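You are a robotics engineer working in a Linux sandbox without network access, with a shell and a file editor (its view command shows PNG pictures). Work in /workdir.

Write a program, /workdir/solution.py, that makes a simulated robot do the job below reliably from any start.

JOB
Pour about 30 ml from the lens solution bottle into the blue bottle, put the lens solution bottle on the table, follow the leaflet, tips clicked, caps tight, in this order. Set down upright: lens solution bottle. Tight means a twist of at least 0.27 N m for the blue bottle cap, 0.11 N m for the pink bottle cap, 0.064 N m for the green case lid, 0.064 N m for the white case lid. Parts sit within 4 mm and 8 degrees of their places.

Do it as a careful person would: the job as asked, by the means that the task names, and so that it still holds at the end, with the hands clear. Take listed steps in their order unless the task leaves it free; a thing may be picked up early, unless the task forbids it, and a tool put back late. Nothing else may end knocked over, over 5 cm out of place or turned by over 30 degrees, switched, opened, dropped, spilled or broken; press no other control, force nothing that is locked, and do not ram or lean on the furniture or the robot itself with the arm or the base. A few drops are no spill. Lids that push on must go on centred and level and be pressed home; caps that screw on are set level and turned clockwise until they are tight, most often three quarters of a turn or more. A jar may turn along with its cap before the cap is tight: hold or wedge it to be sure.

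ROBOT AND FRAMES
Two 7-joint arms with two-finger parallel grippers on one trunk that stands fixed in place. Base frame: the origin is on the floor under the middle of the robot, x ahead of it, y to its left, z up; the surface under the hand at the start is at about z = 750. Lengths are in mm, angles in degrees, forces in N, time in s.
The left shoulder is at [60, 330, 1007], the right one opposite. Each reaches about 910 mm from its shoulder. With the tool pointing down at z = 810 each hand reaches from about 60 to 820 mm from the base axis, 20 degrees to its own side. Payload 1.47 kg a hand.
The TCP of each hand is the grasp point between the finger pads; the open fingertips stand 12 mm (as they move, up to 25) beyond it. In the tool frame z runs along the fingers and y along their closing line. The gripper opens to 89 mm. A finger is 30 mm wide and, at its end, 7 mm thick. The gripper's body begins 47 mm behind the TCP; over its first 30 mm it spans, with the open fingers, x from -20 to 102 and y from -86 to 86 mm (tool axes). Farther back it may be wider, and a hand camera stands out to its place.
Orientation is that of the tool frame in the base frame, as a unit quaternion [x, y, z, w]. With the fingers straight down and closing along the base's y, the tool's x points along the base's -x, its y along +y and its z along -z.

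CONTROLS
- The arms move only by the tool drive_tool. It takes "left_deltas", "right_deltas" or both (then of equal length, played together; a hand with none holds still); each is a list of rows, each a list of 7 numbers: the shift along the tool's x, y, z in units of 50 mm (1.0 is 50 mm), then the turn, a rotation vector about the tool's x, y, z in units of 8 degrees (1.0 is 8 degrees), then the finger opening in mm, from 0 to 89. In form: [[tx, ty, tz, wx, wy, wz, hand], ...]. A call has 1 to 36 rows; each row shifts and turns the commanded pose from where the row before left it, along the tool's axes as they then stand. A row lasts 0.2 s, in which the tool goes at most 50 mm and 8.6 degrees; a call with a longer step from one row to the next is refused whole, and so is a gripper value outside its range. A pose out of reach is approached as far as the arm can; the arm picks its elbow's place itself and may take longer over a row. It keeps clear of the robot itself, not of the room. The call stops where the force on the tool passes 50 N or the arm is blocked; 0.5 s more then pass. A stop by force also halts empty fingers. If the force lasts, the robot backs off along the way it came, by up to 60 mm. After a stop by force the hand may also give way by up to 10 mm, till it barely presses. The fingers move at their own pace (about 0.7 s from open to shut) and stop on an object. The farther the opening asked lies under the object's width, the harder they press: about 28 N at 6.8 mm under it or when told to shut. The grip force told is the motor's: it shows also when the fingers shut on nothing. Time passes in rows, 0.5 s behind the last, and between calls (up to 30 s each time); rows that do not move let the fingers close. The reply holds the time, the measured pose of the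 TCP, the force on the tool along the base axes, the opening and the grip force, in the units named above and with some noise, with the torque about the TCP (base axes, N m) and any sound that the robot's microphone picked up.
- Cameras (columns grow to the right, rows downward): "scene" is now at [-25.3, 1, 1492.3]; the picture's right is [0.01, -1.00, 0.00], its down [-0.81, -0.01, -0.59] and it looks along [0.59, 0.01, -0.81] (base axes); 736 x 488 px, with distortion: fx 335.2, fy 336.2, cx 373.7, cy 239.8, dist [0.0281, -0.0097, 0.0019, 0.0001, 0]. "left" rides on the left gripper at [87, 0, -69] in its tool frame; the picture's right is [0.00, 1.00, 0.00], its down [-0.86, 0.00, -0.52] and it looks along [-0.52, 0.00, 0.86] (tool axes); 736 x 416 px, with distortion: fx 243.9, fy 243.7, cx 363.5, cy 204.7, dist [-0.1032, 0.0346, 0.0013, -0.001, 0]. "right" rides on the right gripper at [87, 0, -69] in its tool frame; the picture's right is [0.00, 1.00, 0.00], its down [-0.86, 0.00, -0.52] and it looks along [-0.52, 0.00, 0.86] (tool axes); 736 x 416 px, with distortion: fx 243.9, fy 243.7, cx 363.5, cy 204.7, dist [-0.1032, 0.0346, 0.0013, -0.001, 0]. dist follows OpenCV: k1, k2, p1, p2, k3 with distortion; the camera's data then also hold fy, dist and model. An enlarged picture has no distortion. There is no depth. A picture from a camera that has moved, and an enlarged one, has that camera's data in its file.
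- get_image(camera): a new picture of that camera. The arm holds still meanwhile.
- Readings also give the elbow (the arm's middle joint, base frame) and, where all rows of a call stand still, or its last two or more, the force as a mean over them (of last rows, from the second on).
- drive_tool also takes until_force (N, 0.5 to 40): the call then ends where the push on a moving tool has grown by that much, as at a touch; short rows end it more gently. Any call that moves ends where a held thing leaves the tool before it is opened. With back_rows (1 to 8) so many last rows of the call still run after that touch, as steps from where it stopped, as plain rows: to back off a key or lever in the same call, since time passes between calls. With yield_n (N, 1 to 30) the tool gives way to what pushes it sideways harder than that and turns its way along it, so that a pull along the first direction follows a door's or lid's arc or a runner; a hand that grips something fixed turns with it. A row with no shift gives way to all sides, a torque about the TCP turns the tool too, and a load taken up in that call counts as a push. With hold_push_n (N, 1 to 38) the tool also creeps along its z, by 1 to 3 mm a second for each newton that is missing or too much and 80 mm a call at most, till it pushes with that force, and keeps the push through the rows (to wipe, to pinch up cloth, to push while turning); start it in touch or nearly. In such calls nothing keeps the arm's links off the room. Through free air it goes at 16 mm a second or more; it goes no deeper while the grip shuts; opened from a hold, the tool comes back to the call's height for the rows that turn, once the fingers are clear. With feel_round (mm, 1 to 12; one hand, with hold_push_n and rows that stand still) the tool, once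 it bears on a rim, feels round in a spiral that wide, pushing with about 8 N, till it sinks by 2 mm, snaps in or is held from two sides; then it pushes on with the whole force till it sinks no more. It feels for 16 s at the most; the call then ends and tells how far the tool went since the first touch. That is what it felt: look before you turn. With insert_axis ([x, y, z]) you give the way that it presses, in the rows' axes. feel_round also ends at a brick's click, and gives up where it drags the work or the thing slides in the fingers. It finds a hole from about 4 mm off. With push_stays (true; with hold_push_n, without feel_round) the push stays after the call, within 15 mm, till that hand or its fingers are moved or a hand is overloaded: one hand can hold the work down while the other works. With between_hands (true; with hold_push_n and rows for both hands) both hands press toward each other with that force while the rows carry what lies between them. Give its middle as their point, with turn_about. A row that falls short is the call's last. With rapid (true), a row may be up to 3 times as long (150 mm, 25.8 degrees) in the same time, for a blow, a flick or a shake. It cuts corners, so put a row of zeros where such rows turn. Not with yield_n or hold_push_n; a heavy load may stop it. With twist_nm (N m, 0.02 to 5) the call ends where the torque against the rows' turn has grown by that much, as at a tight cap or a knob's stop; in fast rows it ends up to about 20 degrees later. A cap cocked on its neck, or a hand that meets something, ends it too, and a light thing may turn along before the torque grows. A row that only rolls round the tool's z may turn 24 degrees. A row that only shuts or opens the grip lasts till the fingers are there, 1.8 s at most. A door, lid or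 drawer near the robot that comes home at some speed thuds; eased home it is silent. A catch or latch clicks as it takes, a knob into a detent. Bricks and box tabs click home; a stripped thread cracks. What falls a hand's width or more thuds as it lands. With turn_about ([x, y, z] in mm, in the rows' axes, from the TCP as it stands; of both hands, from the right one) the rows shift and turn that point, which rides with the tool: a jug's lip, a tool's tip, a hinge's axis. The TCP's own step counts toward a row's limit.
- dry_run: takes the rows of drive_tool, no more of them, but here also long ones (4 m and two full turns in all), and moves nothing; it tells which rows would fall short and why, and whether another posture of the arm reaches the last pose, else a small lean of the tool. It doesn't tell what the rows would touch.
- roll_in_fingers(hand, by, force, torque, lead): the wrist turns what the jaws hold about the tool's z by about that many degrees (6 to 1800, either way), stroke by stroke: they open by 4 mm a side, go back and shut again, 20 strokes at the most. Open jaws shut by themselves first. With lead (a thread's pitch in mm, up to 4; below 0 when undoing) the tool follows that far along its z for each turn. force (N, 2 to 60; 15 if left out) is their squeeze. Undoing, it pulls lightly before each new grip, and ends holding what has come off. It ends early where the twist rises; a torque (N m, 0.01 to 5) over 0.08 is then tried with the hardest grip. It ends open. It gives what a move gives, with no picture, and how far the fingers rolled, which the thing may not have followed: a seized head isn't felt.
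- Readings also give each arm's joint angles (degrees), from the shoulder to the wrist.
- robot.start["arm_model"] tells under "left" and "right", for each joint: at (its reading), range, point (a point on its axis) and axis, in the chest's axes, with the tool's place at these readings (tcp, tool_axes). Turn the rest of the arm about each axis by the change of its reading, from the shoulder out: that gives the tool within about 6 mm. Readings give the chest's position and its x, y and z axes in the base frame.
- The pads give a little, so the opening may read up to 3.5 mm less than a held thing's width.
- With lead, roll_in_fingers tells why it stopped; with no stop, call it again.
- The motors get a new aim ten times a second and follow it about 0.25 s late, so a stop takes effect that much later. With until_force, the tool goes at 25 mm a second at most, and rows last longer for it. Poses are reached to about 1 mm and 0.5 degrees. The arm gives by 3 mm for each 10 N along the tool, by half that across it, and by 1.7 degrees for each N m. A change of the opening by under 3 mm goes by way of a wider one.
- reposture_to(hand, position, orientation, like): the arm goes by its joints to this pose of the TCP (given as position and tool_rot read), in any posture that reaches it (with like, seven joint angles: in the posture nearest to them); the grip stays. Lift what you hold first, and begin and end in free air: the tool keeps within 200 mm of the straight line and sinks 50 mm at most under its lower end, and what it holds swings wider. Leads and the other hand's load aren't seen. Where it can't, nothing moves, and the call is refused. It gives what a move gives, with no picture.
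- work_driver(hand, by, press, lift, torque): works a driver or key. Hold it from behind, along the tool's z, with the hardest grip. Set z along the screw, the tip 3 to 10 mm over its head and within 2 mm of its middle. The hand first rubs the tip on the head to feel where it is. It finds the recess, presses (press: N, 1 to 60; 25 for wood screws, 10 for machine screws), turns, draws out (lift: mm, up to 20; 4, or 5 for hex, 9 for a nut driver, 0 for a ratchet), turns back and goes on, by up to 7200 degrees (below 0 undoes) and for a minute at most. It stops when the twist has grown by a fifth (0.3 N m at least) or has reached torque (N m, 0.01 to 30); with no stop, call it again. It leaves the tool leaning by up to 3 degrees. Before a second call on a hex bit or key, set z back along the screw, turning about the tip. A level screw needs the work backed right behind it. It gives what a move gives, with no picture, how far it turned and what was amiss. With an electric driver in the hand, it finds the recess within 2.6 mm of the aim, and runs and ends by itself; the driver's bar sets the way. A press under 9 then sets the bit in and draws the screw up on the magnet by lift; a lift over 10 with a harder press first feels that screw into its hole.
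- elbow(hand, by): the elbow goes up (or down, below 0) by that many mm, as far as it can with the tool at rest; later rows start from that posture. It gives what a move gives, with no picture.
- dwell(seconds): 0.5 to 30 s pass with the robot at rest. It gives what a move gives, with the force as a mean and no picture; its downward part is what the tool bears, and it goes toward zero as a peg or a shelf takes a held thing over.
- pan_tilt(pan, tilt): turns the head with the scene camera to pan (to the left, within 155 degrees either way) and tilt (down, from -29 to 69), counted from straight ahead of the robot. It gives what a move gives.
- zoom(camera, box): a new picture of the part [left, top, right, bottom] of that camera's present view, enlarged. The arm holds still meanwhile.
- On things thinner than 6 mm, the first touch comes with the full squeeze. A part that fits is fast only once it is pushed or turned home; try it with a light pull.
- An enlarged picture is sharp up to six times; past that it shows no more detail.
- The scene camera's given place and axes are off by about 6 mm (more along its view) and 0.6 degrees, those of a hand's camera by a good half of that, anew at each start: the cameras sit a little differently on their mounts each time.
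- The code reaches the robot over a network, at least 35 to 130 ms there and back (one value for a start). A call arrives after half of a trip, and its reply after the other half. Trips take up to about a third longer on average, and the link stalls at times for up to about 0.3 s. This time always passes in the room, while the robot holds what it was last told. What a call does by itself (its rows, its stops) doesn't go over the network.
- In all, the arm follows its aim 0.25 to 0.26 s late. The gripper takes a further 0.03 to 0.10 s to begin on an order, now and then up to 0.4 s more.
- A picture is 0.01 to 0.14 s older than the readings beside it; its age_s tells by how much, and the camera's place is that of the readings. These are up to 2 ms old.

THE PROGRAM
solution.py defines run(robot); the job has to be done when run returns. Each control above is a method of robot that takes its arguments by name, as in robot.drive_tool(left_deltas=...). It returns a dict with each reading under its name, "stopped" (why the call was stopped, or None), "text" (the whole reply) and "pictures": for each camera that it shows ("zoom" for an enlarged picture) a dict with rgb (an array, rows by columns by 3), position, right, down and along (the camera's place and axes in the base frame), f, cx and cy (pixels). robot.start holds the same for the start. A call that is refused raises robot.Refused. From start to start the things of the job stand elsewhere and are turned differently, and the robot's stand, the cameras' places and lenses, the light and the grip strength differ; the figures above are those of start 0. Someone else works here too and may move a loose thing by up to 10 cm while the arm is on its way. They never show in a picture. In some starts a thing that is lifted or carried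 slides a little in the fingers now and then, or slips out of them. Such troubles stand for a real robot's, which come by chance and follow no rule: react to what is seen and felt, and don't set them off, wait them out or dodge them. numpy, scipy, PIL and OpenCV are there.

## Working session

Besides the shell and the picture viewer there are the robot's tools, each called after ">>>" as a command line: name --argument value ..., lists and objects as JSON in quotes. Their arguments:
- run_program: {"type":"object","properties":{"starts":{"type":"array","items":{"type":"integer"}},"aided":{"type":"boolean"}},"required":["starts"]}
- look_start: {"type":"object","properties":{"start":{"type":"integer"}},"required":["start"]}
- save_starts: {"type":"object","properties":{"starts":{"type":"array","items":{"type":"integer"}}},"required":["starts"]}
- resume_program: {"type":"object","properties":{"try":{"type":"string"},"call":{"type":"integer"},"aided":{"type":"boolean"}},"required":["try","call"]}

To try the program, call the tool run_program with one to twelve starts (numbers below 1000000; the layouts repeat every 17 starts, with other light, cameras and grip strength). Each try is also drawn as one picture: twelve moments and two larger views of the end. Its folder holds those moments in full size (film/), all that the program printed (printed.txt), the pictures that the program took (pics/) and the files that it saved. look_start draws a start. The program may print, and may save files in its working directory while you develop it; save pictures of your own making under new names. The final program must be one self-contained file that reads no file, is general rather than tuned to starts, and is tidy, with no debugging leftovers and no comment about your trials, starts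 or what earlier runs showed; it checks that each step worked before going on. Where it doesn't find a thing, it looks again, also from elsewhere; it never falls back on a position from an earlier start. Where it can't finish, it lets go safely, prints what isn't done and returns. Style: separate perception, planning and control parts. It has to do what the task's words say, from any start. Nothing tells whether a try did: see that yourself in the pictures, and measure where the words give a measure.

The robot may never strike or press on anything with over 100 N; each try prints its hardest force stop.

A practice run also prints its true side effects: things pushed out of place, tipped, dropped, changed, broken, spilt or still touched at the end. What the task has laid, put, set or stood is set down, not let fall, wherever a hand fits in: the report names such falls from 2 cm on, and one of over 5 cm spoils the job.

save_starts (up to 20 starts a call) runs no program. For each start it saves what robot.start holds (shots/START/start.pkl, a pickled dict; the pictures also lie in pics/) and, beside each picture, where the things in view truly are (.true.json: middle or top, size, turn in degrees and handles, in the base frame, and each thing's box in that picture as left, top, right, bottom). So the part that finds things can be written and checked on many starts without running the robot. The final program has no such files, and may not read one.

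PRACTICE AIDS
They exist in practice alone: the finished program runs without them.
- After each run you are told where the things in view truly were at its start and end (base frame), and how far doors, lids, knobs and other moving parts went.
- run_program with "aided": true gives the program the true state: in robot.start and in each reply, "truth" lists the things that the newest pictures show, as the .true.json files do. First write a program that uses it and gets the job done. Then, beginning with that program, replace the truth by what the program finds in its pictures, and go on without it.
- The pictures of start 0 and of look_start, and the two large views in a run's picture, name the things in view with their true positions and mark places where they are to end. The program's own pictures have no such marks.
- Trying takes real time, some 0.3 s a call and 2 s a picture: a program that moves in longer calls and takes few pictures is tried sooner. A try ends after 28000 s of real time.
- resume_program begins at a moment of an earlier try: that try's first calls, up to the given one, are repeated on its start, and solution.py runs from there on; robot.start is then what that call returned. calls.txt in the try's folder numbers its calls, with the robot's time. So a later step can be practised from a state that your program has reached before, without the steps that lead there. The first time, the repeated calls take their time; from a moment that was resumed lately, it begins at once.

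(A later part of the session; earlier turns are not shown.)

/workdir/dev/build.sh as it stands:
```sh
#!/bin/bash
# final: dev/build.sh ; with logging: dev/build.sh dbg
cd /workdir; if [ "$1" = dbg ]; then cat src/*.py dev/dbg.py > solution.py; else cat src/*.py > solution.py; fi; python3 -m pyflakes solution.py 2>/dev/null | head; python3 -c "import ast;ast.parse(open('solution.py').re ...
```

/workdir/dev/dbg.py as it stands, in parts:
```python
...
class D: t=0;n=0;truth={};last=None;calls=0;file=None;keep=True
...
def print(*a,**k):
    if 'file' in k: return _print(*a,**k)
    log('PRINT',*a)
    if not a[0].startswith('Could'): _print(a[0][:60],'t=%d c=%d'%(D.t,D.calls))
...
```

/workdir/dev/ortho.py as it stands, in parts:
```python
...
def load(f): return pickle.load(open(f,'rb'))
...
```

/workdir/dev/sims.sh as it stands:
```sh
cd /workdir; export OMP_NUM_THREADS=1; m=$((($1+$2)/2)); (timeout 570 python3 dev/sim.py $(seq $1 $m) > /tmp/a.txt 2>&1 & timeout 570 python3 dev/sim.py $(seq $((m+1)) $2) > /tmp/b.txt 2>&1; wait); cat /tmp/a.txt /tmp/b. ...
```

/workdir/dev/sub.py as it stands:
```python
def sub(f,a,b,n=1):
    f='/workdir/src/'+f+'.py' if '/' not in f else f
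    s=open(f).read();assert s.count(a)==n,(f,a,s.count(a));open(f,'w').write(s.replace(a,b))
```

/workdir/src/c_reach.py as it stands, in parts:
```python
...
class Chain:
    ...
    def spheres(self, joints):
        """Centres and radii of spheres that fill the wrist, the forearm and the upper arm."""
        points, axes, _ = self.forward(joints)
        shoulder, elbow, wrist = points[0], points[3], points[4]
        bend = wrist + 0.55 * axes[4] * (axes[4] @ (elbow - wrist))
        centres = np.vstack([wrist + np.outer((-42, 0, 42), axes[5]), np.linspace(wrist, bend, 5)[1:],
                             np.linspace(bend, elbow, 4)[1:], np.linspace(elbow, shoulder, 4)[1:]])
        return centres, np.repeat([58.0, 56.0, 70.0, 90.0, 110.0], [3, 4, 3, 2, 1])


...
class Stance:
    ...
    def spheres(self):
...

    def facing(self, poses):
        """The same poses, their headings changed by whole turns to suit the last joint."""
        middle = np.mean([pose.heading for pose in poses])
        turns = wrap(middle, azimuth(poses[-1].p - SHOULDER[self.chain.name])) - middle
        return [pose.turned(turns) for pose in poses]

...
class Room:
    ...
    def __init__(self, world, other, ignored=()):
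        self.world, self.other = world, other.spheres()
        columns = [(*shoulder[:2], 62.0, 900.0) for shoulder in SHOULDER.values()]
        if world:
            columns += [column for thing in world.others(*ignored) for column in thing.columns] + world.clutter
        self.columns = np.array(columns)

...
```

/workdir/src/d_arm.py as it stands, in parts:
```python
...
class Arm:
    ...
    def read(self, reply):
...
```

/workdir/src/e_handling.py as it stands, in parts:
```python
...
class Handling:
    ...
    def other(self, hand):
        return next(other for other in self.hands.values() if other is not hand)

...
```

```bash
cd /workdir && python3 - <<'E'
exec(open('/workdir/dev/sub.py').read())
sub('c_reach','np.repeat([58.0, 56.0, 70.0, 90.0, 110.0], [3, 4, 3, 2, 1])','np.repeat([58.0, 56.0, 62.0, 70.0], [3, 4, 3, 3])')
sub('c_reach','''    def facing(self, poses):''','''    def berth(self):
        """The spheres that the other arm has to stay out of; the robot wants much room round elbow and shoulder."""
        centres, radii = self.spheres()
        radii[-6:] += (8, 8, 8, 20, 20, 40)
        return centres, radii

    def facing(self, poses):''')
sub('c_reach','self.world, self.other = world, other.spheres()','self.world, self.other = world, other.berth()')
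E
bash dev/sims.sh 0 16
```

```text
0 C528,-57/166 lens h89 ->222,416 pour h19 1.0 w-80 0.2 1s| L, R, L, R, L, R l-88/76 3.4 60 2.8 l-96/76 3.5 90 2.3 7s, R, R l18, R l18, 16s
1 C382,-191/47 lens h99 ->254,396 pour h9 1.0 w-80 0.2 2s| L, L, L, R, L, Lrelay r144/76 4.4 60 2.9 l-112/76 3.1 90 2.2 10s, R, L l18, R r24, 18s
2 C383,-11/97 lens h99 ->243,407 pour h40 1.0 w-80 0.2 1s| L, R, R, L, L, R r119/76 4.0 60 2.8 l-128/76 3.9 60 2.9, R, L r18, L r18, 14s
3 C549,-150/91 lens h119 ->237,404 pour h0 2.0 w-80 0.2 1s| R, R, L, L, L, R r95/76 3.2 60 3.5 l-96/76 3.1 60 2.7 6s, L, R r18, L r18, 14s
4 C543,-29/-93 lens h140 ->236,404 pour h0 1.1 w-80 0.2 2s| R, R, R, R, L, R l-88/76 3.5 90 2.7 r88/76 3.3 90 2.3 7s, R, R l18, R l24, 16s
5 C459,-80/85 lens h90 ->258,393 pour h20 1.0 w-80 0.2 1s| R, R, L, R, L, R r112/76 3.8 60 2.8 l-104/76 3.5 90 2.2, L, L l18, R l18, 14s
6 C317,-65/-118 lens h100 ->223,407 pour h20 1.0 w-80 0.2 1s| L, R, R, R, L, R l-136/76 3.4 60 2.8 r160/76 4.0 90 2.5 7s, L, L l18, R l24, 14s
7 C368,-164/23 lens h90 ->210,411 pour h9 1.0 w-80 0.2 2s| L, L, L, R, L, R r128/76 4.7 60 3.4 l-112/76 3.0 90 2.2 8s, R, R l18, R l24, 17s
8 C337,-72/14 lens h110 ->241,398 pour h29 1.2 w-80 0.2 2s| L, L, L, R, R, L r120/76 4.9 60 3.7 l-128/76 3.0 60 2.7 8s, L, L l18, R l24, 18s
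9 C366,-95/-92 lens h109 ->249,401 pour h-10 2.6 w-80 0.2 1s| L, L, R, L, R, R l-120/76 3.0 90 2.5 r119/76 3.5 60 3.0, R, L l18, R l18, 13s
10 C419,-11/-90 lens h70 ->228,411 pour h0 1.0 w-80 0.2 1s| R, L, NO blue tip relay relay, R, L, L l-120/76 3.0 60 2.8 r120/76 3.0 60 2.8, L, R l18, R l24, 13s
11 C444,57/161 lens h-90 ->233,402 pour h-70 1.0 w-50 1.4 7s| L, L, L, R, L, R r111/76 3.0 90 2.5 l-120/76 3.5 60 2.8 7s, L, R l18, L l24, 19s
12 C426,-85/-130 lens h69 ->216,421 pour h9 1.0 w-80 0.2 2s| L, R, L, R, L, R l-104/76 3.4 90 2.2 r112/76 3.5 60 2.8 6s, R, L l18, R l24, 13s
13 C360,-129/-177 lens h120 ->228,417 pour h20 1.4 w-80 0.4 2s| R, L, R, R, L, R l-112/76 3.5 90 2.2 l-104/76 4.9 90 2.2 7s, R, R l18, L l24, 15s
14 C353,-125/-91 lens h99 ->230,398 pour h0 1.2 w-69 0.5 2s| L, L, L, R, L, L l-120/76 3.0 90 2.4 r136/76 3.5 60 3.2 7s, R, R l18, R l24, 15s
15 C380,-67/-16 lens h90 ->241,397 pour h-40 1.1 w70 0.4 2s| R, R, L, R, R, R l-112/76 4.1 90 2.4 l-120/76 3.2 90 2.6 8s, L, L l18, R l24, 18s
16 C283,-45/-88 lens h99 ->251,392 pour h29 1.0 w-80 0.2 3s| L, L, L, R, R, L l-136/76 3.4 60 3.1 r160/76 3.7 90 2.6 9s, R, L l18, L l24, 20s
```

```bash
cd /workdir && dev/build.sh dbg
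```

```text
(no output)
```

>>> run_program --starts '[0,5,6]' --aided true

```text
start 0: the program crashed; ended at 16 s after 10 calls; force stops 0; side effects: none; picture: runs/032_start0/film.png
truly, at the start (base frame, mm): lens solution bottle middle [443.0, 334.0, 828.0], turned -104.0 degrees; blue bottle middle [518.0, 91.0, 796.0], turned 172.0 degrees; table top [665.0, -20.0, 750.0], turned -90.0 degrees; travel caddy middle [528.0, -57.0, 772.0], turned 166.0 degrees; pink bottle middle [376.0, -293.0, 796.0], turned -144.0 degrees; twin case middle [556.0, -181.0, 767.0], turned -163.0 degrees; blue dropper tip middle [268.0, 41.0, 770.0], turned -136.0 degrees; blue bottle cap middle [377.0, 160.0, 775.0], turned -54.0 degrees; pink dropper tip middle [509.0, -278.0, 770.0], turned -179.0 degrees; pink bottle cap middle [450.0, -203.0, 775.0], turned 153.0 degrees; green case lid middle [278.0, -46.0, 764.0], turned 96.0 degrees; white case lid middle [418.0, -409.0, 764.0], turned 57.0 degrees
truly, at the end (base frame, mm): lens solution bottle middle [443.0, 334.0, 828.0], turned -104.0 degrees; blue bottle middle [518.0, 91.0, 796.0], turned 172.0 degrees; table top [665.0, -20.0, 750.0], turned -90.0 degrees; travel caddy middle [528.0, -57.0, 772.0], turned 166.0 degrees; pink bottle middle [376.0, -293.0, 796.0], turned -144.0 degrees; twin case middle [556.0, -181.0, 767.0], turned -163.0 degrees; blue dropper tip middle [268.0, 41.0, 770.0], turned -136.0 degrees; blue bottle cap middle [377.0, 160.0, 775.0], turned -54.0 degrees; pink dropper tip middle [509.0, -278.0, 770.0], turned -179.0 degrees; pink bottle cap middle [450.0, -203.0, 775.0], turned 153.0 degrees; green case lid middle [278.0, -46.0, 764.0], turned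 96.0 degrees; white case lid middle [418.0, -409.0, 764.0], turned 57.0 degrees
truly, parts that move: lens solution bottle flip lid turns from 0 (shut) to 150 (open) degrees: -0 at the start, -0 to -0 on the way, -0 at the end
Traceback (most recent call last):
  File "solution.py", line 2105, in run
    def run(robot): Job(Spy(robot)).carry_out()
                    ~~~~~~~~~~~~~~~~~~~~~~~~~^^
  File "solution.py", line 1981, in carry_out
    while steps and self.achieve(*steps[0]):
                    ~~~~~~~~~~~~^^^^^^^^^^^
  File "solution.py", line 2068, in g
    try: r=f(*a,**k)
           ~^^^^^^^^
  File "solution.py", line 1996, in achieve
    action()
    ~~~~~~^^
  File "solution.py", line 2014, in get_ready
    self.survey(0)
    ~~~~~~~~~~~^^^
  File "solution.py", line 2068, in g
    try: r=f(*a,**k)
           ~^^^^^^^^
  File "solution.py", line 1588, in survey
    own.append(self.start_course(course).glance())
               ~~~~~~~~~~~~~~~~~~~~~~~~~~~~~~~~^^
  File "solution.py", line 1483, in glance
    return self.view_of(self.robot.get_image(camera=self.name)["pictures"][self.name])
                        ~~~~~~~~~~~~~~~~~~~~^^^^^^^^^^^^^^^^^^
  File "solution.py", line 2043, in call
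    if rep.get('truth'): D.truth={t['name']:t for t in rep['truth']};watch(k,rep)
                                                                     ~~~~~^^^^^^^
  File "solution.py", line 2054, in watch
    c=np.array(t['centre']);o=D.old.get(n);D.old[n]=(c,t['tilt'])
               ~^^^^^^^^^^
KeyError: 'centre'

start 5: the program crashed; ended at 16 s after 10 calls; force stops 0; side effects: none; picture: runs/032_start5/film.png
truly, at the start (base frame, mm): lens solution bottle middle [488.0, 308.0, 828.0], turned 126.0 degrees; blue bottle middle [366.0, -18.0, 796.0], turned -46.0 degrees; table top [715.0, -20.0, 750.0], turned -90.0 degrees; travel caddy middle [459.0, -80.0, 772.0], turned 85.0 degrees; pink bottle middle [618.0, -169.0, 796.0], turned -74.0 degrees; twin case middle [571.0, 181.0, 767.0], turned 160.0 degrees; blue dropper tip middle [463.0, 62.0, 770.0], turned 66.0 degrees; blue bottle cap middle [535.0, 89.0, 775.0], turned -92.0 degrees; pink dropper tip middle [352.0, -371.0, 770.0], turned -31.0 degrees; pink bottle cap middle [562.0, -224.0, 775.0], turned 99.0 degrees; green case lid middle [474.0, 165.0, 764.0], turned 175.0 degrees; white case lid middle [431.0, -270.0, 764.0], turned 90.0 degrees; cream work board middle [476.0, -89.0, 754.0], turned -93.0 degrees
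truly, at the end (base frame, mm): lens solution bottle middle [488.0, 308.0, 828.0], turned 126.0 degrees; blue bottle middle [366.0, -18.0, 796.0], turned -46.0 degrees; table top [715.0, -20.0, 750.0], turned -90.0 degrees; travel caddy middle [459.0, -80.0, 772.0], turned 85.0 degrees; pink bottle middle [618.0, -169.0, 796.0], turned -74.0 degrees; twin case middle [571.0, 181.0, 767.0], turned 160.0 degrees; blue dropper tip middle [463.0, 62.0, 770.0], turned 66.0 degrees; blue bottle cap middle [535.0, 89.0, 775.0], turned -92.0 degrees; pink dropper tip middle [352.0, -371.0, 770.0], turned -31.0 degrees; pink bottle cap middle [562.0, -224.0, 775.0], turned 99.0 degrees; green case lid middle [474.0, 165.0, 764.0], turned 175.0 degrees; white case lid middle [431.0, -270.0, 764.0], turned 90.0 degrees
truly, parts that move: lens solution bottle flip lid turns from 0 (shut) to 150 (open) degrees: -0 at the start, -0 to -0 on the way, -0 at the end
Traceback (most recent call last):
  File "solution.py", line 2105, in run
    def run(robot): Job(Spy(robot)).carry_out()
                    ~~~~~~~~~~~~~~~~~~~~~~~~~^^
  File "solution.py", line 1981, in carry_out
    while steps and self.achieve(*steps[0]):
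                    ~~~~~~~~~~~~^^^^^^^^^^^
  File "solution.py", line 2068, in g
    try: r=f(*a,**k)
           ~^^^^^^^^
  File "solution.py", line 1996, in achieve
    action()
    ~~~~~~^^
  File "solution.py", line 2014, in get_ready
    self.survey(0)
    ~~~~~~~~~~~^^^
  File "solution.py", line 2068, in g
    try: r=f(*a,**k)
           ~^^^^^^^^
  File "solution.py", line 1588, in survey
    own.append(self.start_course(course).glance())
               ~~~~~~~~~~~~~~~~~~~~~~~~~~~~~~~~^^
  File "solution.py", line 1483, in glance
    return self.view_of(self.robot.get_image(camera=self.name)["pictures"][self.name])
                        ~~~~~~~~~~~~~~~~~~~~^^^^^^^^^^^^^^^^^^
  File "solution.py", line 2043, in call
    if rep.get('truth'): D.truth={t['name']:t for t in rep['truth']};watch(k,rep)
                                                                     ~~~~~^^^^^^^
  File "solution.py", line 2054, in watch
    c=np.array(t['centre']);o=D.old.get(n);D.old[n]=(c,t['tilt'])
               ~^^^^^^^^^^
KeyError: 'centre'

start 6: the program crashed; ended at 15 s after 9 calls; force stops 0; side effects: none; picture: runs/032_start6/film.png
truly, at the start (base frame, mm): lens solution bottle middle [385.0, 372.0, 828.0], turned -132.0 degrees; blue bottle middle [511.0, 87.0, 796.0], turned 46.0 degrees; table top [665.0, 80.0, 750.0], turned -90.0 degrees; travel caddy middle [317.0, -65.0, 772.0], turned -118.0 degrees; pink bottle middle [496.0, -308.0, 796.0], turned -132.0 degrees; twin case middle [479.0, 17.0, 767.0], turned 34.0 degrees; blue dropper tip middle [285.0, 215.0, 770.0], turned 165.0 degrees; blue bottle cap middle [515.0, 146.0, 775.0], turned 18.0 degrees; pink dropper tip middle [505.0, -194.0, 770.0], turned 8.0 degrees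; pink bottle cap middle [332.0, -276.0, 775.0], turned 1.0 degrees; green case lid middle [332.0, 249.0, 764.0], turned -67.0 degrees; white case lid middle [424.0, -104.0, 764.0], turned -80.0 degrees; cream work board middle [415.0, -55.0, 754.0], turned -89.0 degrees; lens solution bottle flip lid middle [523.0, 446.0, 771.0], turned to -0.0 degrees (shut 0.0, open 150.0); lens solution bottle cap middle [523.0, 445.0, 759.0], turned -72.0 degrees; leaflet middle [715.0, -70.0, 883.0], turned -94.0 degrees
truly, at the end (base frame, mm): lens solution bottle middle [385.0, 372.0, 828.0], turned -132.0 degrees; blue bottle middle [511.0, 87.0, 796.0], turned 46.0 degrees; table top [665.0, 80.0, 750.0], turned -90.0 degrees; travel caddy middle [317.0, -65.0, 772.0], turned -118.0 degrees; pink bottle middle [496.0, -308.0, 796.0], turned -132.0 degrees; twin case middle [479.0, 17.0, 767.0], turned 34.0 degrees; blue dropper tip middle [285.0, 215.0, 770.0], turned 165.0 degrees; blue bottle cap middle [515.0, 146.0, 775.0], turned 18.0 degrees; pink dropper tip middle [505.0, -194.0, 770.0], turned 8.0 degrees; pink bottle cap middle [332.0, -276.0, 775.0], turned 1.0 degrees; green case lid middle [332.0, 249.0, 764.0], turned -67.0 degrees; white case lid middle [424.0, -104.0, 764.0], turned -80.0 degrees
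truly, parts that move: lens solution bottle flip lid turns from 0 (shut) to 150 (open) degrees: -0 at the start, -0 to -0 on the way, -0 at the end
Traceback (most recent call last):
  File "solution.py", line 2105, in run
    def run(robot): Job(Spy(robot)).carry_out()
                    ~~~~~~~~~~~~~~~~~~~~~~~~~^^
  File "solution.py", line 1981, in carry_out
    while steps and self.achieve(*steps[0]):
                    ~~~~~~~~~~~~^^^^^^^^^^^
  File "solution.py", line 2068, in g
    try: r=f(*a,**k)
           ~^^^^^^^^
  File "solution.py", line 1996, in achieve
    action()
    ~~~~~~^^
  File "solution.py", line 2014, in get_ready
    self.survey(0)
    ~~~~~~~~~~~^^^
  File "solution.py", line 2068, in g
    try: r=f(*a,**k)
           ~^^^^^^^^
  File "solution.py", line 1588, in survey
    own.append(self.start_course(course).glance())
               ~~~~~~~~~~~~~~~~~~~~~~~~~~~~~~~~^^
  File "solution.py", line 1483, in glance
    return self.view_of(self.robot.get_image(camera=self.name)["pictures"][self.name])
                        ~~~~~~~~~~~~~~~~~~~~^^^^^^^^^^^^^^^^^^
  File "solution.py", line 2043, in call
    if rep.get('truth'): D.truth={t['name']:t for t in rep['truth']};watch(k,rep)
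                                                                     ~~~~~^^^^^^^
  File "solution.py", line 2054, in watch
    c=np.array(t['centre']);o=D.old.get(n);D.old[n]=(c,t['tilt'])
               ~^^^^^^^^^^
KeyError: 'centre'
```

```bash
cd /workdir && python3 - <<'E'
exec(open('/workdir/dev/sub.py').read())
sub('/workdir/dev/dbg.py',"""        c=np.array(t['centre']);o=D.old.get(n);D.old[n]=(c,t['tilt'])
""","""        if 'centre' not in t or 'tilt' not in t: continue
        c=np.array(t['centre']);o=D.old.get(n);D.old[n]=(c,t['tilt'])
""")
E
dev/build.sh dbg; rm -rf runs/032*
```

```text
(no output)
```

>>> run_program --starts '[0,5]' --aided true

```text
start 0: the program ran to its end; ended at 918 s after 521 calls; force stops 0; side effects: spilled 22 ml or g; something was spilt; picture: runs/033_start0/film.png
truly, at the start (base frame, mm): lens solution bottle middle [443.0, 334.0, 828.0], turned -104.0 degrees; blue bottle middle [518.0, 91.0, 796.0], turned 172.0 degrees; table top [665.0, -20.0, 750.0], turned -90.0 degrees; travel caddy middle [528.0, -57.0, 772.0], turned 166.0 degrees; pink bottle middle [376.0, -293.0, 796.0], turned -144.0 degrees; twin case middle [556.0, -181.0, 767.0], turned -163.0 degrees; blue dropper tip middle [268.0, 41.0, 770.0], turned -136.0 degrees; blue bottle cap middle [377.0, 160.0, 775.0], turned -54.0 degrees; pink dropper tip middle [509.0, -278.0, 770.0], turned -179.0 degrees; pink bottle cap middle [450.0, -203.0, 775.0], turned 153.0 degrees; green case lid middle [278.0, -46.0, 764.0], turned 96.0 degrees; white case lid middle [418.0, -409.0, 764.0], turned 57.0 degrees
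truly, at the end (base frame, mm): lens solution bottle middle [670.0, 304.0, 828.0], turned -163.0 degrees; blue bottle middle [483.0, -168.0, 776.0], turned -79.0 degrees; table top [665.0, -20.0, 750.0], turned -90.0 degrees; travel caddy middle [528.0, -57.0, 772.0], turned 166.0 degrees; pink bottle middle [485.0, -68.0, 800.0], turned -84.0 degrees; twin case middle [556.0, -181.0, 767.0], turned -163.0 degrees; blue dropper tip middle [441.0, -176.0, 776.0], turned 101.0 degrees; blue bottle cap middle [377.0, 160.0, 775.0], turned -54.0 degrees; pink dropper tip middle [509.0, -278.0, 770.0], turned -179.0 degrees; pink bottle cap middle [450.0, -204.0, 775.0], turned 153.0 degrees; green case lid middle [278.0, -46.0, 764.0], turned 96.0 degrees; white case lid middle [418.0, -409.0, 764.0], turned 57.0 degrees
truly, parts that move: lens solution bottle flip lid turns from 0 (shut) to 150 (open) degrees: -0 at the start, -0 to -0 on the way, -0 at the end
Not done: seat the blue tip; seat the pink tip; seat the blu t=918 c=521

start 5: the program ran to its end; ended at 1232 s after 703 calls; force stops 0; side effects: none; picture: runs/033_start5/film.png
truly, at the start (base frame, mm): lens solution bottle middle [488.0, 308.0, 828.0], turned 126.0 degrees; blue bottle middle [366.0, -18.0, 796.0], turned -46.0 degrees; table top [715.0, -20.0, 750.0], turned -90.0 degrees; travel caddy middle [459.0, -80.0, 772.0], turned 85.0 degrees; pink bottle middle [618.0, -169.0, 796.0], turned -74.0 degrees; twin case middle [571.0, 181.0, 767.0], turned 160.0 degrees; blue dropper tip middle [463.0, 62.0, 770.0], turned 66.0 degrees; blue bottle cap middle [535.0, 89.0, 775.0], turned -92.0 degrees; pink dropper tip middle [352.0, -371.0, 770.0], turned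 -31.0 degrees; pink bottle cap middle [562.0, -224.0, 775.0], turned 99.0 degrees; green case lid middle [474.0, 165.0, 764.0], turned 175.0 degrees; white case lid middle [431.0, -270.0, 764.0], turned 90.0 degrees; cream work board middle [476.0, -89.0, 754.0], turned -93.0 degrees
truly, at the end (base frame, mm): lens solution bottle middle [733.0, 306.0, 828.0], turned 76.0 degrees; blue bottle middle [432.0, -124.0, 800.0], turned 47.0 degrees; table top [715.0, -20.0, 750.0], turned -90.0 degrees; travel caddy middle [457.0, -87.0, 772.0], turned 85.0 degrees; pink bottle middle [498.0, 26.0, 776.0], turned -4.0 degrees; twin case middle [571.0, 181.0, 767.0], turned 160.0 degrees; blue dropper tip middle [432.0, -124.0, 843.0], turned 68.0 degrees; blue bottle cap middle [535.0, 89.0, 775.0], turned -92.0 degrees; pink dropper tip middle [501.0, 69.0, 776.0], turned 176.0 degrees; pink bottle cap middle [562.0, -224.0, 775.0], turned 99.0 degrees; green case lid middle [474.0, 165.0, 764.0], turned 175.0 degrees; white case lid middle [431.0, -270.0, 764.0], turned 90.0 degrees
truly, parts that move: lens solution bottle flip lid turns from 0 (shut) to 150 (open) degrees: -0 at the start, -0 to -0 on the way, -0 at the end
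Not done: seat the pink tip; seat the blue cap; seat the pin t=1231 c=703
```

```bash
cd /workdir; grep -v " lean \[" runs/033_start0/log.txt | cut -c1-210 | head -90
```

```text
   0 c0 STEP find the parts
  61 c34 survey caddy 4/0.55 white lid 4/0.66 blue cap 5/0.49 pink tip 4/0.65 blue tip 4/0.64 pink cap 2/0.49 green lid 5/0.43 lens bottle 1/0.36 blue bottle 4/0.42 case 3/0.38 pink bottle 4/0.51 72
 106 c58 cal left [ 1.1  -0.45 -2.83] [-0.04  0.05  0.03] m0.87 at [527.9  -56.88 771.48] err [-0.1   0.12 -0.52] lean 0/0 yaw -0.3
 146 c81 cal right [ 1.86  1.79 -0.25] [-0.17  0.03 -0.36] m0.88 at [527.81 -56.66 771.57] err [-0.19  0.34 -0.43] lean 0/0 yaw -0.1
 146 c81 STEP pour 30 ml into the blue bottle
 146 c81 take lens bottle left h90 t70 cost 0.1
 158 c85  v17 see lens bottle m0.71 at [442.04 334.69 828.5 ] err [-0.96  0.69  0.5 ] lean 0/0 moved 1.1
 162 c87   touch False short [ 1.36 -0.35  0.85] F [ 0.  -0.5 -0.4]
 165 c90   grip 66.6 27.7 [-0.38  0.38  0.05]
 166 c92  v18 load lens bottle m0.71 fit [0. 0. 0.] 0 true [-0.72 -0.03 -0.47] lean 0/0 w 66.6
 183 c99  v19 see blue bottle m0.90 at [518.44  91.05 796.  ] err [0.44 0.05 0.  ] lean 0/0 moved 3.2
 184 c101  v20 load lens bottle m0.71 fit [0. 0. 0.] 0 true [-0.47  0.3  -0.69] lean 1/1 w 66.6
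 189 c103  v21 see blue bottle m0.90 at [518.38  91.03 796.  ] err [0.38 0.03 0.  ] lean 0/0 moved 0.1
 190 c105  v22 load lens bottle m0.71 fit [0. 0. 0.] 0 true [-0.25 -0.29 -0.77] lean 45/45 w 66.6
 192 c107  v23 see blue bottle m0.90 at [518.44  91.01 796.  ] err [0.44 0.01 0.  ] lean 0/0 moved 0.1
 193 c109  v24 load lens bottle m0.71 fit [0. 0. 0.] 0 true [-0.16  0.75 -0.55] lean 62/62 w 66.6
 258 c117   weight 3.032
 259 c119  v26 load lens bottle m0.71 fit [0. 0. 0.] 0 true [ 0.06  0.1  -0.32] lean 70/70 w 66.6
 353 c192   weight 2.652
 353 c195 FILLED 35.7
 370 c200 STEP stand the lens bottle on the table
 370 c200 put_down lens bottle
 376 c204  v63 load lens bottle m0.71 fit [0. 0. 0.] 0 true [-0.4  -0.43 -0.76] lean 0/0 w 66.6
 381 c205   touch True short [ 0.52  0.66 12.1 ] F [-0.2  0.4  0.2]
 386 c209  v64 see lens bottle m0.75 at [670.26 304.26 828.5 ] err [0.26 0.26 0.5 ] lean 0/0 moved 0.8
 394 c212 STEP seat the blue bottle
 394 c212 take blue bottle left h0 t0 cost 0.0
 401 c216  v65 see blue bottle m0.87 at [518.13  91.23 796.  ] err [0.13 0.23 0.  ] lean 0/0 moved 0.4
 406 c218   touch False short [1.67 1.57 0.75] F [-0.2  0.2 -0.1]
 407 c220  v66 see blue bottle m0.83 at [518.41  91.38 796.  ] err [0.41 0.38 0.  ] lean 0/0 moved 0.3
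 410 c223   grip 35.9 27.7 [ 0.25 -0.23  0.33]
 411 c225  v67 load blue bottle m0.85 fit [-0.41 -0.2   0.19] 0 true [-1.41  0.3   0.01] lean 0/0 w 35.9
 420 c231  v68 see caddy m0.88 at [527.93 -57.06 771.57] err [-0.07 -0.06 -0.43] lean 0/0 yaw -0.3 moved 0.4
 420 c232  v69 load blue bottle m0.85 fit [ 3.22 -0.21 -3.69] 9 true [-1.62  0.02  0.2 ] lean 0/0 w 35.9
 423 c233   touch False short [ 0.26  0.27 -1.37] F [ 0.4 -0.7 -0.8]
 425 c234   touch True short [-0.14 -0.13 25.63] F [0.8 0.  1.2]
 427 c236   touch False short [-0.14 -0.43 -0.57] F [ 0.7 -0.6 -0.6]
 436 c243   touch True short [-0.34 -0.93  5.83] F [ 0.3  0.9 -0.2]
 436 c243   inserted [ 0.56 -0.93  0.63]
 441 c247  v70 see blue bottle m0.73 at [558.96 -88.35 799.57] err [-0.04  0.65 -0.43] lean 0/0 moved 0.7
 449 c250 STEP seat the pink bottle
 449 c250 take pink bottle right h-70 t0 cost 0.1
 454 c254  v71 see pink bottle m0.65 at [ 376.44 -293.09  796.  ] err [ 0.44 -0.09  0.  ] lean 0/0 moved 3.8
 459 c256   touch False short [1.36 1.09 2.15] F [-0.7  0.   1.4]
 460 c258  v72 see pink bottle m0.81 at [ 376.42 -293.33  796.  ] err [ 0.42 -0.33  0.  ] lean 0/0 moved 0.2
 463 c261   grip 34.8 27.6 [-0.04  0.16 -0.09]
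 464 c263  v73 load pink bottle m0.78 fit [-0.41 -0.01  0.07] 1 true [-1.39  0.42  0.  ] lean 0/1 w 34.8
 473 c269  v74 see caddy m0.97 at [527.67 -56.68 771.57] err [-0.33  0.32 -0.43] lean 0/0 yaw -0.3 moved 0.5
 473 c270  v75 load pink bottle m0.79 fit [-0.37  0.01 -0.08] 0 true [-1.24  0.21 -0.1 ] lean 0/0 w 34.8
 475 c271   touch False short [-0.68 -0.3  -0.88] F [-0.4  0.2 -0.2]
 478 c273   touch True short [ 0.42  0.7  25.22] F [-0.2  0.6 -0.4]
 480 c275   touch False short [-0.48 -0.5  -0.18] F [ 0.7  0.7 -0.6]
 490 c282   touch True short [ 0.32 -0.4   5.32] F [0.  0.1 0.1]
 490 c282   inserted [ 1.22 -0.4   0.12]
 494 c286  v76 see pink bottle m0.79 at [484.91 -69.19 799.57] err [-0.09 -0.19 -0.43] lean 0/0 moved 0.8
 501 c289 STEP seat the blue tip
 501 c289 take blue tip left h-0 t0 cost 0.2
 508 c293    MOVED blue dropper tip [268.  41. 770.] -> [324.  12. 770.] tilt 0
 508 c293  v77 see blue tip m0.17 at [271.19  33.82 770.  ] err [-52.81  21.82   0.  ] lean 0/0 moved 10.8
 508 c293    SETBACK in locate the blue tip is not where it was
 508 c293 PRINT Could not seat the blue tip at attempt 1: the blue tip is not where it was
 562 c324 survey caddy 1/0.53 white lid 1/0.77 blue cap 2/0.66 pink tip 1/0.82 blue tip 1/0.80 pink cap 1/0.70 green lid 1/0.67 case 1/0.49 lens bottle 1/0.64 blue bottle 1/1.00 pink bottle 0/1.00 72
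 562 c324 take blue tip left h20 t0 cost 0.2
 571 c328  v83 see blue tip m0.96 at [324.52  12.58 770.  ] err [0.52 0.58 0.  ] lean 0/0 moved 0.5
 574 c330   touch False short [-1.02 -0.88  1.93] F [0.8 0.1 0.5]
 576 c332  v84 see blue tip m0.80 at [324.49  12.8  770.  ] err [0.49 0.8  0.  ] lean 0/0 moved 0.2
 578 c335   grip 11.9 27.4 [ 0.22 -0.22  0.23]
 580 c337  v85 load blue tip m0.93 fit [ 3.62 -0.12 -5.7 ] 11 true [-0.39 -0.28 -1.  ] lean 0/4 w 11.9
 587 c343  v86 see blue bottle m0.75 at [558.57 -88.45 799.57] err [-0.43  0.55 -0.43] lean 0/0 moved 0.7
 587 c344  v87 load blue tip m0.93 fit [ 3.58 -0.12 -5.81] 11 true [-0.23 -0.43 -1.  ] lean 0/4 w 11.9
 590 c345   touch False short [ 0.39 -0.48 -0.37] F [-0.4 -1.7 -0.1]
 597 c352    ! drive_tool heard: snap
 597 c352   touch False short [ 1.19 -0.48  8.23] F [-0.5  1.8 11.1]
 600 c353    SETBACK in insert the blue tip does not go in
 600 c353 PRINT Could not seat the blue tip at attempt 2: the blue tip does not go in
 601 c355    MOVED blue bottle [559. -89. 800.] -> [559. -89. 841.] tilt 1
 609 c361 survey caddy 0/0.36 white lid 0/1.00 blue cap 1/0.70 pink tip 0/0.88 pink cap 1/0.84 green lid 1/0.91 case 0/0.56 lens bottle 1/0.64 blue bottle 2/1.00 pink bottle 1/1.00 72
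 609 c361 put_down blue tip
 613 c363    ! drive_tool heard: thud stopped in row 8 (left hand): the held thing left the tool; the commanded pose is now the measured one
 613 c363    SETBACK in move the blue tip slipped out of the fingers
 613 c363 PRINT Could not seat the blue tip at attempt 3: the blue tip slipped out of the fingers
 626 c370    MOVED blue bottle [559. -89. 841.] -> [ 483. -168.  776.] tilt 90
 679 c397 survey caddy 1/0.53 white lid 1/0.96 blue cap 2/0.70 pink tip 1/0.85 pink cap 1/0.57 green lid 1/0.71 case 1/0.53 lens bottle 0/0.69 blue bottle 111/1.00 pink bottle 1/1.00 blue tip 2/0.24 72
 679 c397 take blue tip None
 679 c397    SETBACK in start_course no arm has a clear way
 679 c397 PRINT Could not seat the blue tip at attempt 4: no arm has a clear way
 739 c428 survey caddy 1/0.50 white lid 1/0.87 blue cap 2/0.56 pink tip 1/0.76 pink cap 1/0.57 green lid 0/0.71 case 2/0.48 lens bottle 1/0.63 blue bottle 110/1.00 pink bottle 0/1.00 blue tip 2/0.24 72
 739 c428 take blue tip None
 739 c428    SETBACK in start_course no arm has a clear way
 739 c428 PRINT Could not seat the blue tip at attempt 5: no arm has a clear way
```

```bash
cd /workdir && grep -v " lean \[" runs/033_start5/log.txt | cut -c1-190 | grep -v "touch False\|grip \|STEP" | head -75; grep " lean \[" runs/033_start0/log.txt | awk '{printf "%s %s:%s  ",$1,$5,$6}'; echo;  grep " lean \[" runs/033_start5/log.txt | awk '{printf "%s %s:%s  ",$1,$5,$6}'; echo; for r in 0 5; do ls -l --time-style=full-iso runs/033_start$r/ | awk '{print $7,$9}' | sed -n '2,7p;$p'; done
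```

```text
  62 c34 survey caddy 6/0.40 lens bottle 6/0.32 blue cap 6/0.30 pink cap 6/0.46 blue tip 6/0.35 pink bottle 6/0.38 green lid 7/0.29 white lid 5/0.47 blue bottle 6/0.29 pink tip 10/0.37 case 
 114 c58 cal left [ 4.07 -0.39 -5.99] [-0.43  0.05  0.17] m0.91 at [459.04 -80.18 771.52] err [ 0.04 -0.18 -0.48] lean 0/0 yaw -0.5
 153 c81 cal right [-1.59  3.91 -2.47] [-0.11 -0.17  0.74] m0.94 at [459.18 -79.79 771.64] err [ 0.18  0.21 -0.36] lean 0/0 yaw -1.3
 153 c81 take lens bottle left h90 t70 cost 0.1
 165 c85  v17 see lens bottle m0.67 at [487.92 308.5  828.5 ] err [-0.08  0.5   0.5 ] lean 0/0 moved 6.2
 178 c96  v18 load lens bottle m0.67 fit [0. 0. 0.] 0 true [ 0.21 -0.17 -0.63] lean 0/0 w 66.6
 195 c103  v19 see blue bottle m0.86 at [365.69 -17.89 796.  ] err [-0.31  0.11  0.  ] lean 0/0 moved 6.1
 196 c105  v20 load lens bottle m0.67 fit [0. 0. 0.] 0 true [ 0.26 -0.09  0.1 ] lean 0/0 w 66.6
 201 c107  v21 see blue bottle m0.84 at [365.41 -18.06 796.  ] err [-0.59 -0.06  0.  ] lean 0/0 moved 0.3
 202 c109  v22 load lens bottle m0.67 fit [0. 0. 0.] 0 true [ 0.51 -0.21 -0.  ] lean 45/45 w 66.6
 204 c111  v23 see blue bottle m0.84 at [365.37 -18.01 796.  ] err [-0.63 -0.01  0.  ] lean 0/0 moved 0.1
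 206 c113  v24 load lens bottle m0.67 fit [0. 0. 0.] 0 true [ 0.02 -0.2  -0.58] lean 62/62 w 66.6
 271 c121   weight 3.000
 272 c123  v26 load lens bottle m0.67 fit [0. 0. 0.] 0 true [ 0.53  0.09 -0.65] lean 70/70 w 66.6
 368 c192   weight 2.677
 368 c195 FILLED 34.8
 384 c200 put_down lens bottle
 392 c204  v61 load lens bottle m0.67 fit [0. 0. 0.] 0 true [ 0.3  -0.14 -0.95] lean 0/0 w 66.6
 397 c205   touch True short [-0.11  1.87 11.9 ] F [ 1.3 -0.6 -0.4]
 402 c209  v62 see lens bottle m0.69 at [733.5  305.89 828.5 ] err [ 0.5  -0.11  0.5 ] lean 0/0 moved 0.3
 414 c212 take blue bottle right h0 t0 cost 0.0
 421 c216  v63 see blue bottle m0.59 at [365.31 -17.57 796.  ] err [-0.69  0.43  0.  ] lean 0/0 moved 0.5
 427 c220  v64 see blue bottle m0.77 at [366.14 -17.17 796.  ] err [0.14 0.83 0.  ] lean 0/0 moved 0.9
 431 c225  v65 load blue bottle m0.76 fit [-0.42 -0.45 -0.12] 1 true [-0.14 -0.1   0.  ] lean 0/1 w 34.5
 440 c231  v66 see caddy m0.91 at [459.7  -80.46 771.64] err [ 0.7  -0.46 -0.36] lean 0/0 yaw -1.2 moved 0.8
 440 c232  v67 load blue bottle m0.88 fit [ 1.43 -0.6  -2.73] 6 true [-0.25 -0.01 -0.2 ] lean 0/1 w 34.5
 449 c240   touch True short [ 0.21 -0.84 30.36] F [0.9 0.7 0.9]
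 453 c244   touch True short [-0.09  0.16 30.36] F [-1.1  0.6 -0.7]
 457 c248   touch True short [-0.19  0.16 30.06] F [ 0.8  0.5 -0.3]
 467 c257   touch True short [ 1.01 -0.04 10.36] F [ 0.2 -0.2  1.5]
 475 c261   touch True short [ 0.41 -0.44 10.46] F [0.2 0.5 0.1]
 480 c265   touch True short [ 0.21 -0.14 31.16] F [ 0.9 -0.3  0. ]
 487 c274   touch True short [-0.49  0.86 31.86] F [ 0.7 -0.5  0.3]
 495 c283   touch True short [ 0.01 -0.84 31.56] F [-0.7 -0.6  0. ]
 498 c287   touch True short [-0.29  0.16 30.56] F [-0.5 -0.3  0.4]
 501 c289    SETBACK in insert the blue bottle does not go in
 501 c289 PRINT Could not seat the blue bottle at attempt 1: the blue bottle does not go in
 520 c302 survey caddy 0/0.89 blue cap 1/0.75 pink cap 3/0.91 blue tip 1/0.86 pink bottle 1/0.57 green lid 1/0.61 white lid 3/1.00 pink tip 9/0.37 case 1/0.38 lens bottle 0/0.63 60
 520 c302 put_down blue bottle
 529 c306  v71 load blue bottle m0.83 fit [ 1.5  -0.67  1.91] 6 true [-0.22 -0.2   5.2 ] lean 0/0 w 34.7
 533 c307   touch True short [ 0.22  1.15 16.9 ] F [ 0.3 -0.4  1. ]
 538 c311  v72 see blue bottle m0.65 at [ 364.57 -191.83  796.  ] err [-1.43 -0.83  0.  ] lean 0/0 moved 1.7
 544 c314 take blue bottle right h-30 t0 cost 0.1
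 550 c318  v73 see blue bottle m0.70 at [ 365.63 -191.28  796.  ] err [-0.37 -0.28  0.  ] lean 0/0 moved 1.2
 556 c322  v74 see blue bottle m0.85 at [ 366.37 -190.74  796.  ] err [0.37 0.26 0.  ] lean 0/0 moved 0.9
 560 c327  v75 load blue bottle m0.86 fit [ 0.04 -0.65 -0.17] 0 true [-0.24  0.67 -0.  ] lean 0/0 w 35.5
 570 c333  v76 see caddy m0.90 at [458.32 -81.58 772.  ] err [ 0.32 -0.58  0.  ] lean 0/0 yaw -1.1 moved 0.5
 570 c334  v77 load blue bottle m0.95 fit [ 1.21 -0.76 -2.18] 5 true [0.3  0.07 0.  ] lean 0/0 w 35.5
 578 c336   touch True short [-0.38 -1.    5.1 ] F [-0.2 -0.2  0.7]
 578 c336   inserted [-0.38 -1.   -0.1 ]
 582 c340  v78 see blue bottle m0.75 at [ 431.7  -117.79  800.  ] err [-0.3   0.21  0.  ] lean 0/0 moved 1.0
 591 c344 take pink bottle right h-0 t0 cost 0.0
 597 c348  v79 see pink bottle m0.67 at [ 617.05 -169.12  796.  ] err [-0.95 -0.12  0.  ] lean 0/0 moved 1.8
 603 c352  v80 see pink bottle m0.81 at [ 618.54 -168.36  796.  ] err [0.54 0.64 0.  ] lean 0/0 moved 1.7
 610 c360  v81 load pink bottle m0.81 fit [ 0.02 -0.61 -0.16] 1 true [-0.54  0.1   0.  ] lean 0/0 w 34.9
 618 c366  v82 see caddy m0.89 at [457.1  -81.97 772.  ] err [-0.9   0.03  0.  ] lean 0/0 yaw -1.1 moved 1.3
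 618 c367  v83 load pink bottle m0.78 fit [ 0.02 -0.65 -0.14] 0 true [-0.49  0.08 -0.7 ] lean 0/0 w 34.9
 628 c375   touch True short [ 0.7  -0.68 24.8 ] F [-1.1 -0.4 -0.4]
 636 c379   touch True short [ 0.2  -0.08  5.  ] F [ 0.6 -0.2  0.7]
 636 c379   inserted [ 1.1  -0.08 -0.2 ]
 641 c383  v84 see pink bottle m0.73 at [440.17 -41.11 800.  ] err [ 0.17 -0.11  0.  ] lean 0/0 moved 1.2
 649 c387 take blue tip left h-0 t0 cost 0.2
 657 c391  v85 see blue tip m0.97 at [462.72  61.84 770.  ] err [-0.28 -0.16  0.  ] lean 0/0 moved 0.7
 662 c395  v86 see blue tip m0.74 at [462.76  61.87 770.  ] err [-0.24 -0.13  0.  ] lean 0/0 moved 0.0
 666 c401  v87 load blue tip m0.90 fit [ 1.96  0.09 -3.25] 10 true [ 0.24 -0.35 -0.  ] lean 0/0 w 11.8
 674 c407  v88 see blue bottle m0.76 at [ 431.9 -118.4  800. ] err [-0.1 -0.4  0. ] lean 0/0 moved 1.2
 674 c408  v89 load blue tip m0.92 fit [ 2.03  0.06 -3.25] 10 true [-0.46 -0.6  -0.1 ] lean 0/1 w 11.8
 685 c416    ! drive_tool heard: snap
 685 c416   touch True short [0.46 0.42 9.  ] F [ 0.6 -0.1  0.6]
 685 c416   inserted [0.46 0.42 0.2 ]
 690 c420  v90 see blue tip m0.92 at [ 431.44 -117.25  843.  ] err [ 0.44 -0.25  0.  ] lean 0/0 moved 1.2
 698 c424 take pink tip right h-180 t0 cost 0.6
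 707 c428  v91 see pink tip m0.94 at [ 351.91 -370.61  770.  ] err [-0.09  0.39  0.  ] lean 0/0 moved 10.1
 712 c432  v92 see pink tip m0.82 at [ 352.31 -371.05  770.  ] err [ 0.31 -0.05  0.  ] lean 0/0 moved 0.6
 716 c437  v93 load pink tip m0.93 fit [ 1.49 -0.23 -3.49] 10 true [ 0.31 -0.51 -1.  ] lean 0/5 w 12.1
262 ['75.58']:0.0  263 ['75.58']:0.0  264 ['75.99']:0.0  265 ['76.02']:0.0  266 ['76.56']:0.0  267 ['76.84']:0.0  268 ['76.84']:0.0  268 ['76.84']:0.0  269 ['77.59']:0.0  270 ['77.86']:0.0  271 ['77.86']:0.0  272 ['78.40']:0.0  272 ['78.40']:0.0  273 ['78.40']:0.0  274 ['79.34']:0.0  275 ['79.34']:0.0  276 ['79.34']:0.0  277 ['79.64']:0.0  278 ['80.29']:0.0  278 ['80.29']:0.0  279 ['80.29']:0.0  280 ['80.90']:8.2  281 ['80.90']:12.2  282 ['81.24']:12.2  283 ['81.24']:15.8  284 ['81.88']:17.6  284 ['81.88']:19.8  285 ['82.28']:0.0  286 ['82.53']:23.3  287 ['82.91']:0.0  288 ['82.80']:31.7  289 ['82.80']:34.8  353 ['74.69']:36.2  353 ['74.69']:35.7  353 ['74.69']:35.7  
276 ['75.95']:0.0  276 ['75.83']:0.0  277 ['76.54']:0.0  278 ['76.54']:0.0  279 ['76.54']:0.0  280 ['77.12']:0.0  281 ['77.12']:0.0  282 ['77.83']:0.0  283 ['77.83']:0.0  284 ['77.72']:0.0  285 ['78.42']:0.0  286 ['78.42']:0.0  287 ['78.42']:0.0  288 ['79.01']:0.0  289 ['79.01']:0.0  290 ['79.71']:0.0  290 ['79.71']:0.0  291 ['80.41']:0.0  292 ['80.39']:0.0  293 ['80.29']:0.0  294 ['80.57']:6.9  295 ['81.00']:8.7  296 ['81.69']:12.7  297 ['81.58']:15.3  298 ['81.58']:14.9  299 ['81.98']:16.7  300 ['82.17']:19.8  301 ['82.45']:26.0  302 ['82.75']:28.6  303 ['82.76']:30.4  368 ['74.71']:34.8  368 ['74.71']:34.8  368 ['74.71']:34.8  
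00:00:00.000000000 calls.txt
20:18:49.060037349 film
00:00:00.000000000 film.png
20:18:03.444039398 log.txt
20:17:44.511728324 pics
20:18:03.444039398 printed.txt
20:17:44.544100170 v119.pk
00:00:00.000000000 calls.txt
20:25:50.828018408 film
00:00:00.000000000 film.png
20:24:40.656491471 log.txt
20:24:32.971241666 pics
20:24:40.656491471 printed.txt
20:24:33.019152002 v140.pk
```

```bash
cd /workdir && grep -v " lean \[" runs/033_start5/log.txt | cut -c1-190 | grep -v "touch False\|grip \|STEP" | sed -n 76,96p; cat > dev/timing.py <<'E'
import sys,glob,os,pickle
for r in sys.argv[1:]:
    fs=sorted(glob.glob(f'/workdir/runs/{r}/v*.pk'));t0=os.path.getmtime(fs[0])
    print(r,[ (int(f[-6:-3]),int(pickle.load(open(f,'rb'))['t']),int(os.path.getmtime(f)-t0)) for f in fs[::8]])
E
python3 dev/timing.py 033_start0 033_start5; ls -l --time-style=full-iso runs/033_start0/v001.pk runs/033_start5/v001.pk; ls runs/033_start0/film; uptime
```

```text
 725 c443  v94 see pink bottle m0.79 at [439.9  -41.47 800.  ] err [-0.1  -0.47  0.  ] lean 0/0 moved 0.5
 725 c444  v95 load pink tip m0.93 fit [ 1.89 -0.3  -3.89] 10 true [ 0.54  0.04 -1.1 ] lean 0/5 w 12.1
 736 c452    ! drive_tool heard: snap
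 738 c453    SETBACK in insert the pink tip does not go in
 738 c453 PRINT Could not seat the pink tip at attempt 1: the pink tip does not go in
 743 c457    MOVED pink bottle [440. -41. 800.] -> [440. -43. 841.] tilt 0
 756 c465 survey caddy 1/0.89 blue cap 1/0.80 pink cap 2/0.52 green lid 2/0.65 white lid 3/1.00 case 1/0.48 lens bottle 1/0.61 blue bottle 2/0.76 pink bottle 2/0.79 blue tip 1/0.92 60
 756 c465 put_down pink tip
 760 c467    ! drive_tool stopped in row 7 (right hand): the held thing left the tool; the commanded pose is now the measured one
 760 c467    SETBACK in move the pink tip slipped out of the fingers
 760 c467 PRINT Could not seat the pink tip at attempt 2: the pink tip slipped out of the fingers
 773 c474    MOVED blue bottle [ 431. -117.  800.] -> [ 432. -124.  800.] tilt 0
 773 c474    MOVED travel caddy [458. -82. 772.] -> [457. -87. 772.] tilt 0
 773 c474    MOVED pink bottle [440. -43. 841.] -> [498.  26. 776.] tilt 90
 773 c474    MOVED blue dropper tip [ 431. -117.  843.] -> [ 432. -124.  843.] tilt 0
 826 c501 survey caddy 5/0.89 blue cap 2/0.52 pink cap 1/0.64 green lid 2/0.52 white lid 1/0.71 case 1/0.43 lens bottle 1/0.45 blue bottle 6/0.76 pink bottle 89/0.79 blue tip 7/0.92 pink tip
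 826 c501 take pink tip left h30 t0 cost 0.4
 838 c505  v105 see pink tip m0.39 at [490.09  69.11 770.  ] err [-10.91   0.11  -6.  ] lean 0/90 moved 15.6
 838 c505    SETBACK in locate the pink tip is not where it was
 838 c505 PRINT Could not seat the pink tip at attempt 3: the pink tip is not where it was
 904 c540 survey caddy 5/0.89 blue cap 1/0.52 pink cap 1/0.60 green lid 2/0.62 white lid 1/0.62 case 1/0.43 lens bottle 1/0.44 blue bottle 6/0.76 pink bottle 89/0.79 blue tip 7/0.92 pink tip
033_start0 [(1, 10, 0), (9, 85, 68), (17, 157, 133), (25, 194, 184), (33, 266, 302), (41, 273, 338), (49, 280, 401), (57, 286, 460), (65, 401, 639), (73, 464, 728), (81, 548, 872), (89, 605, 981), (97, 695, 1165), (105, 777, 1293), (113, 850, 1399)]
033_start5 [(1, 10, 0), (9, 92, 76), (17, 165, 138), (25, 207, 192), (33, 280, 316), (41, 287, 359), (49, 295, 425), (57, 302, 484), (65, 431, 664), (73, 550, 900), (81, 609, 1011), (89, 674, 1127), (97, 749, 1264), (105, 838, 1404), (113, 927, 1527), (121, 1011, 1629), (129, 1096, 1736), (137, 1189, 1850)]
-rw-r--r-- 1 agent agent 371433 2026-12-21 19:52:57.364674411 +0000 runs/033_start0/v001.pk
-rw-r--r-- 1 agent agent 380354 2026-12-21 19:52:56.895127806 +0000 runs/033_start5/v001.pk
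00_0s.png
01_43s.png
02_73s.png
03_112s.png
04_140s.png
05_206s.png
06_276s.png
07_402s.png
08_500s.png
09_689s.png
10_814s.png
11_918s.png
 20:44:32 up  4:00,  0 users,  load average: 0.05, 0.01, 0.00
```

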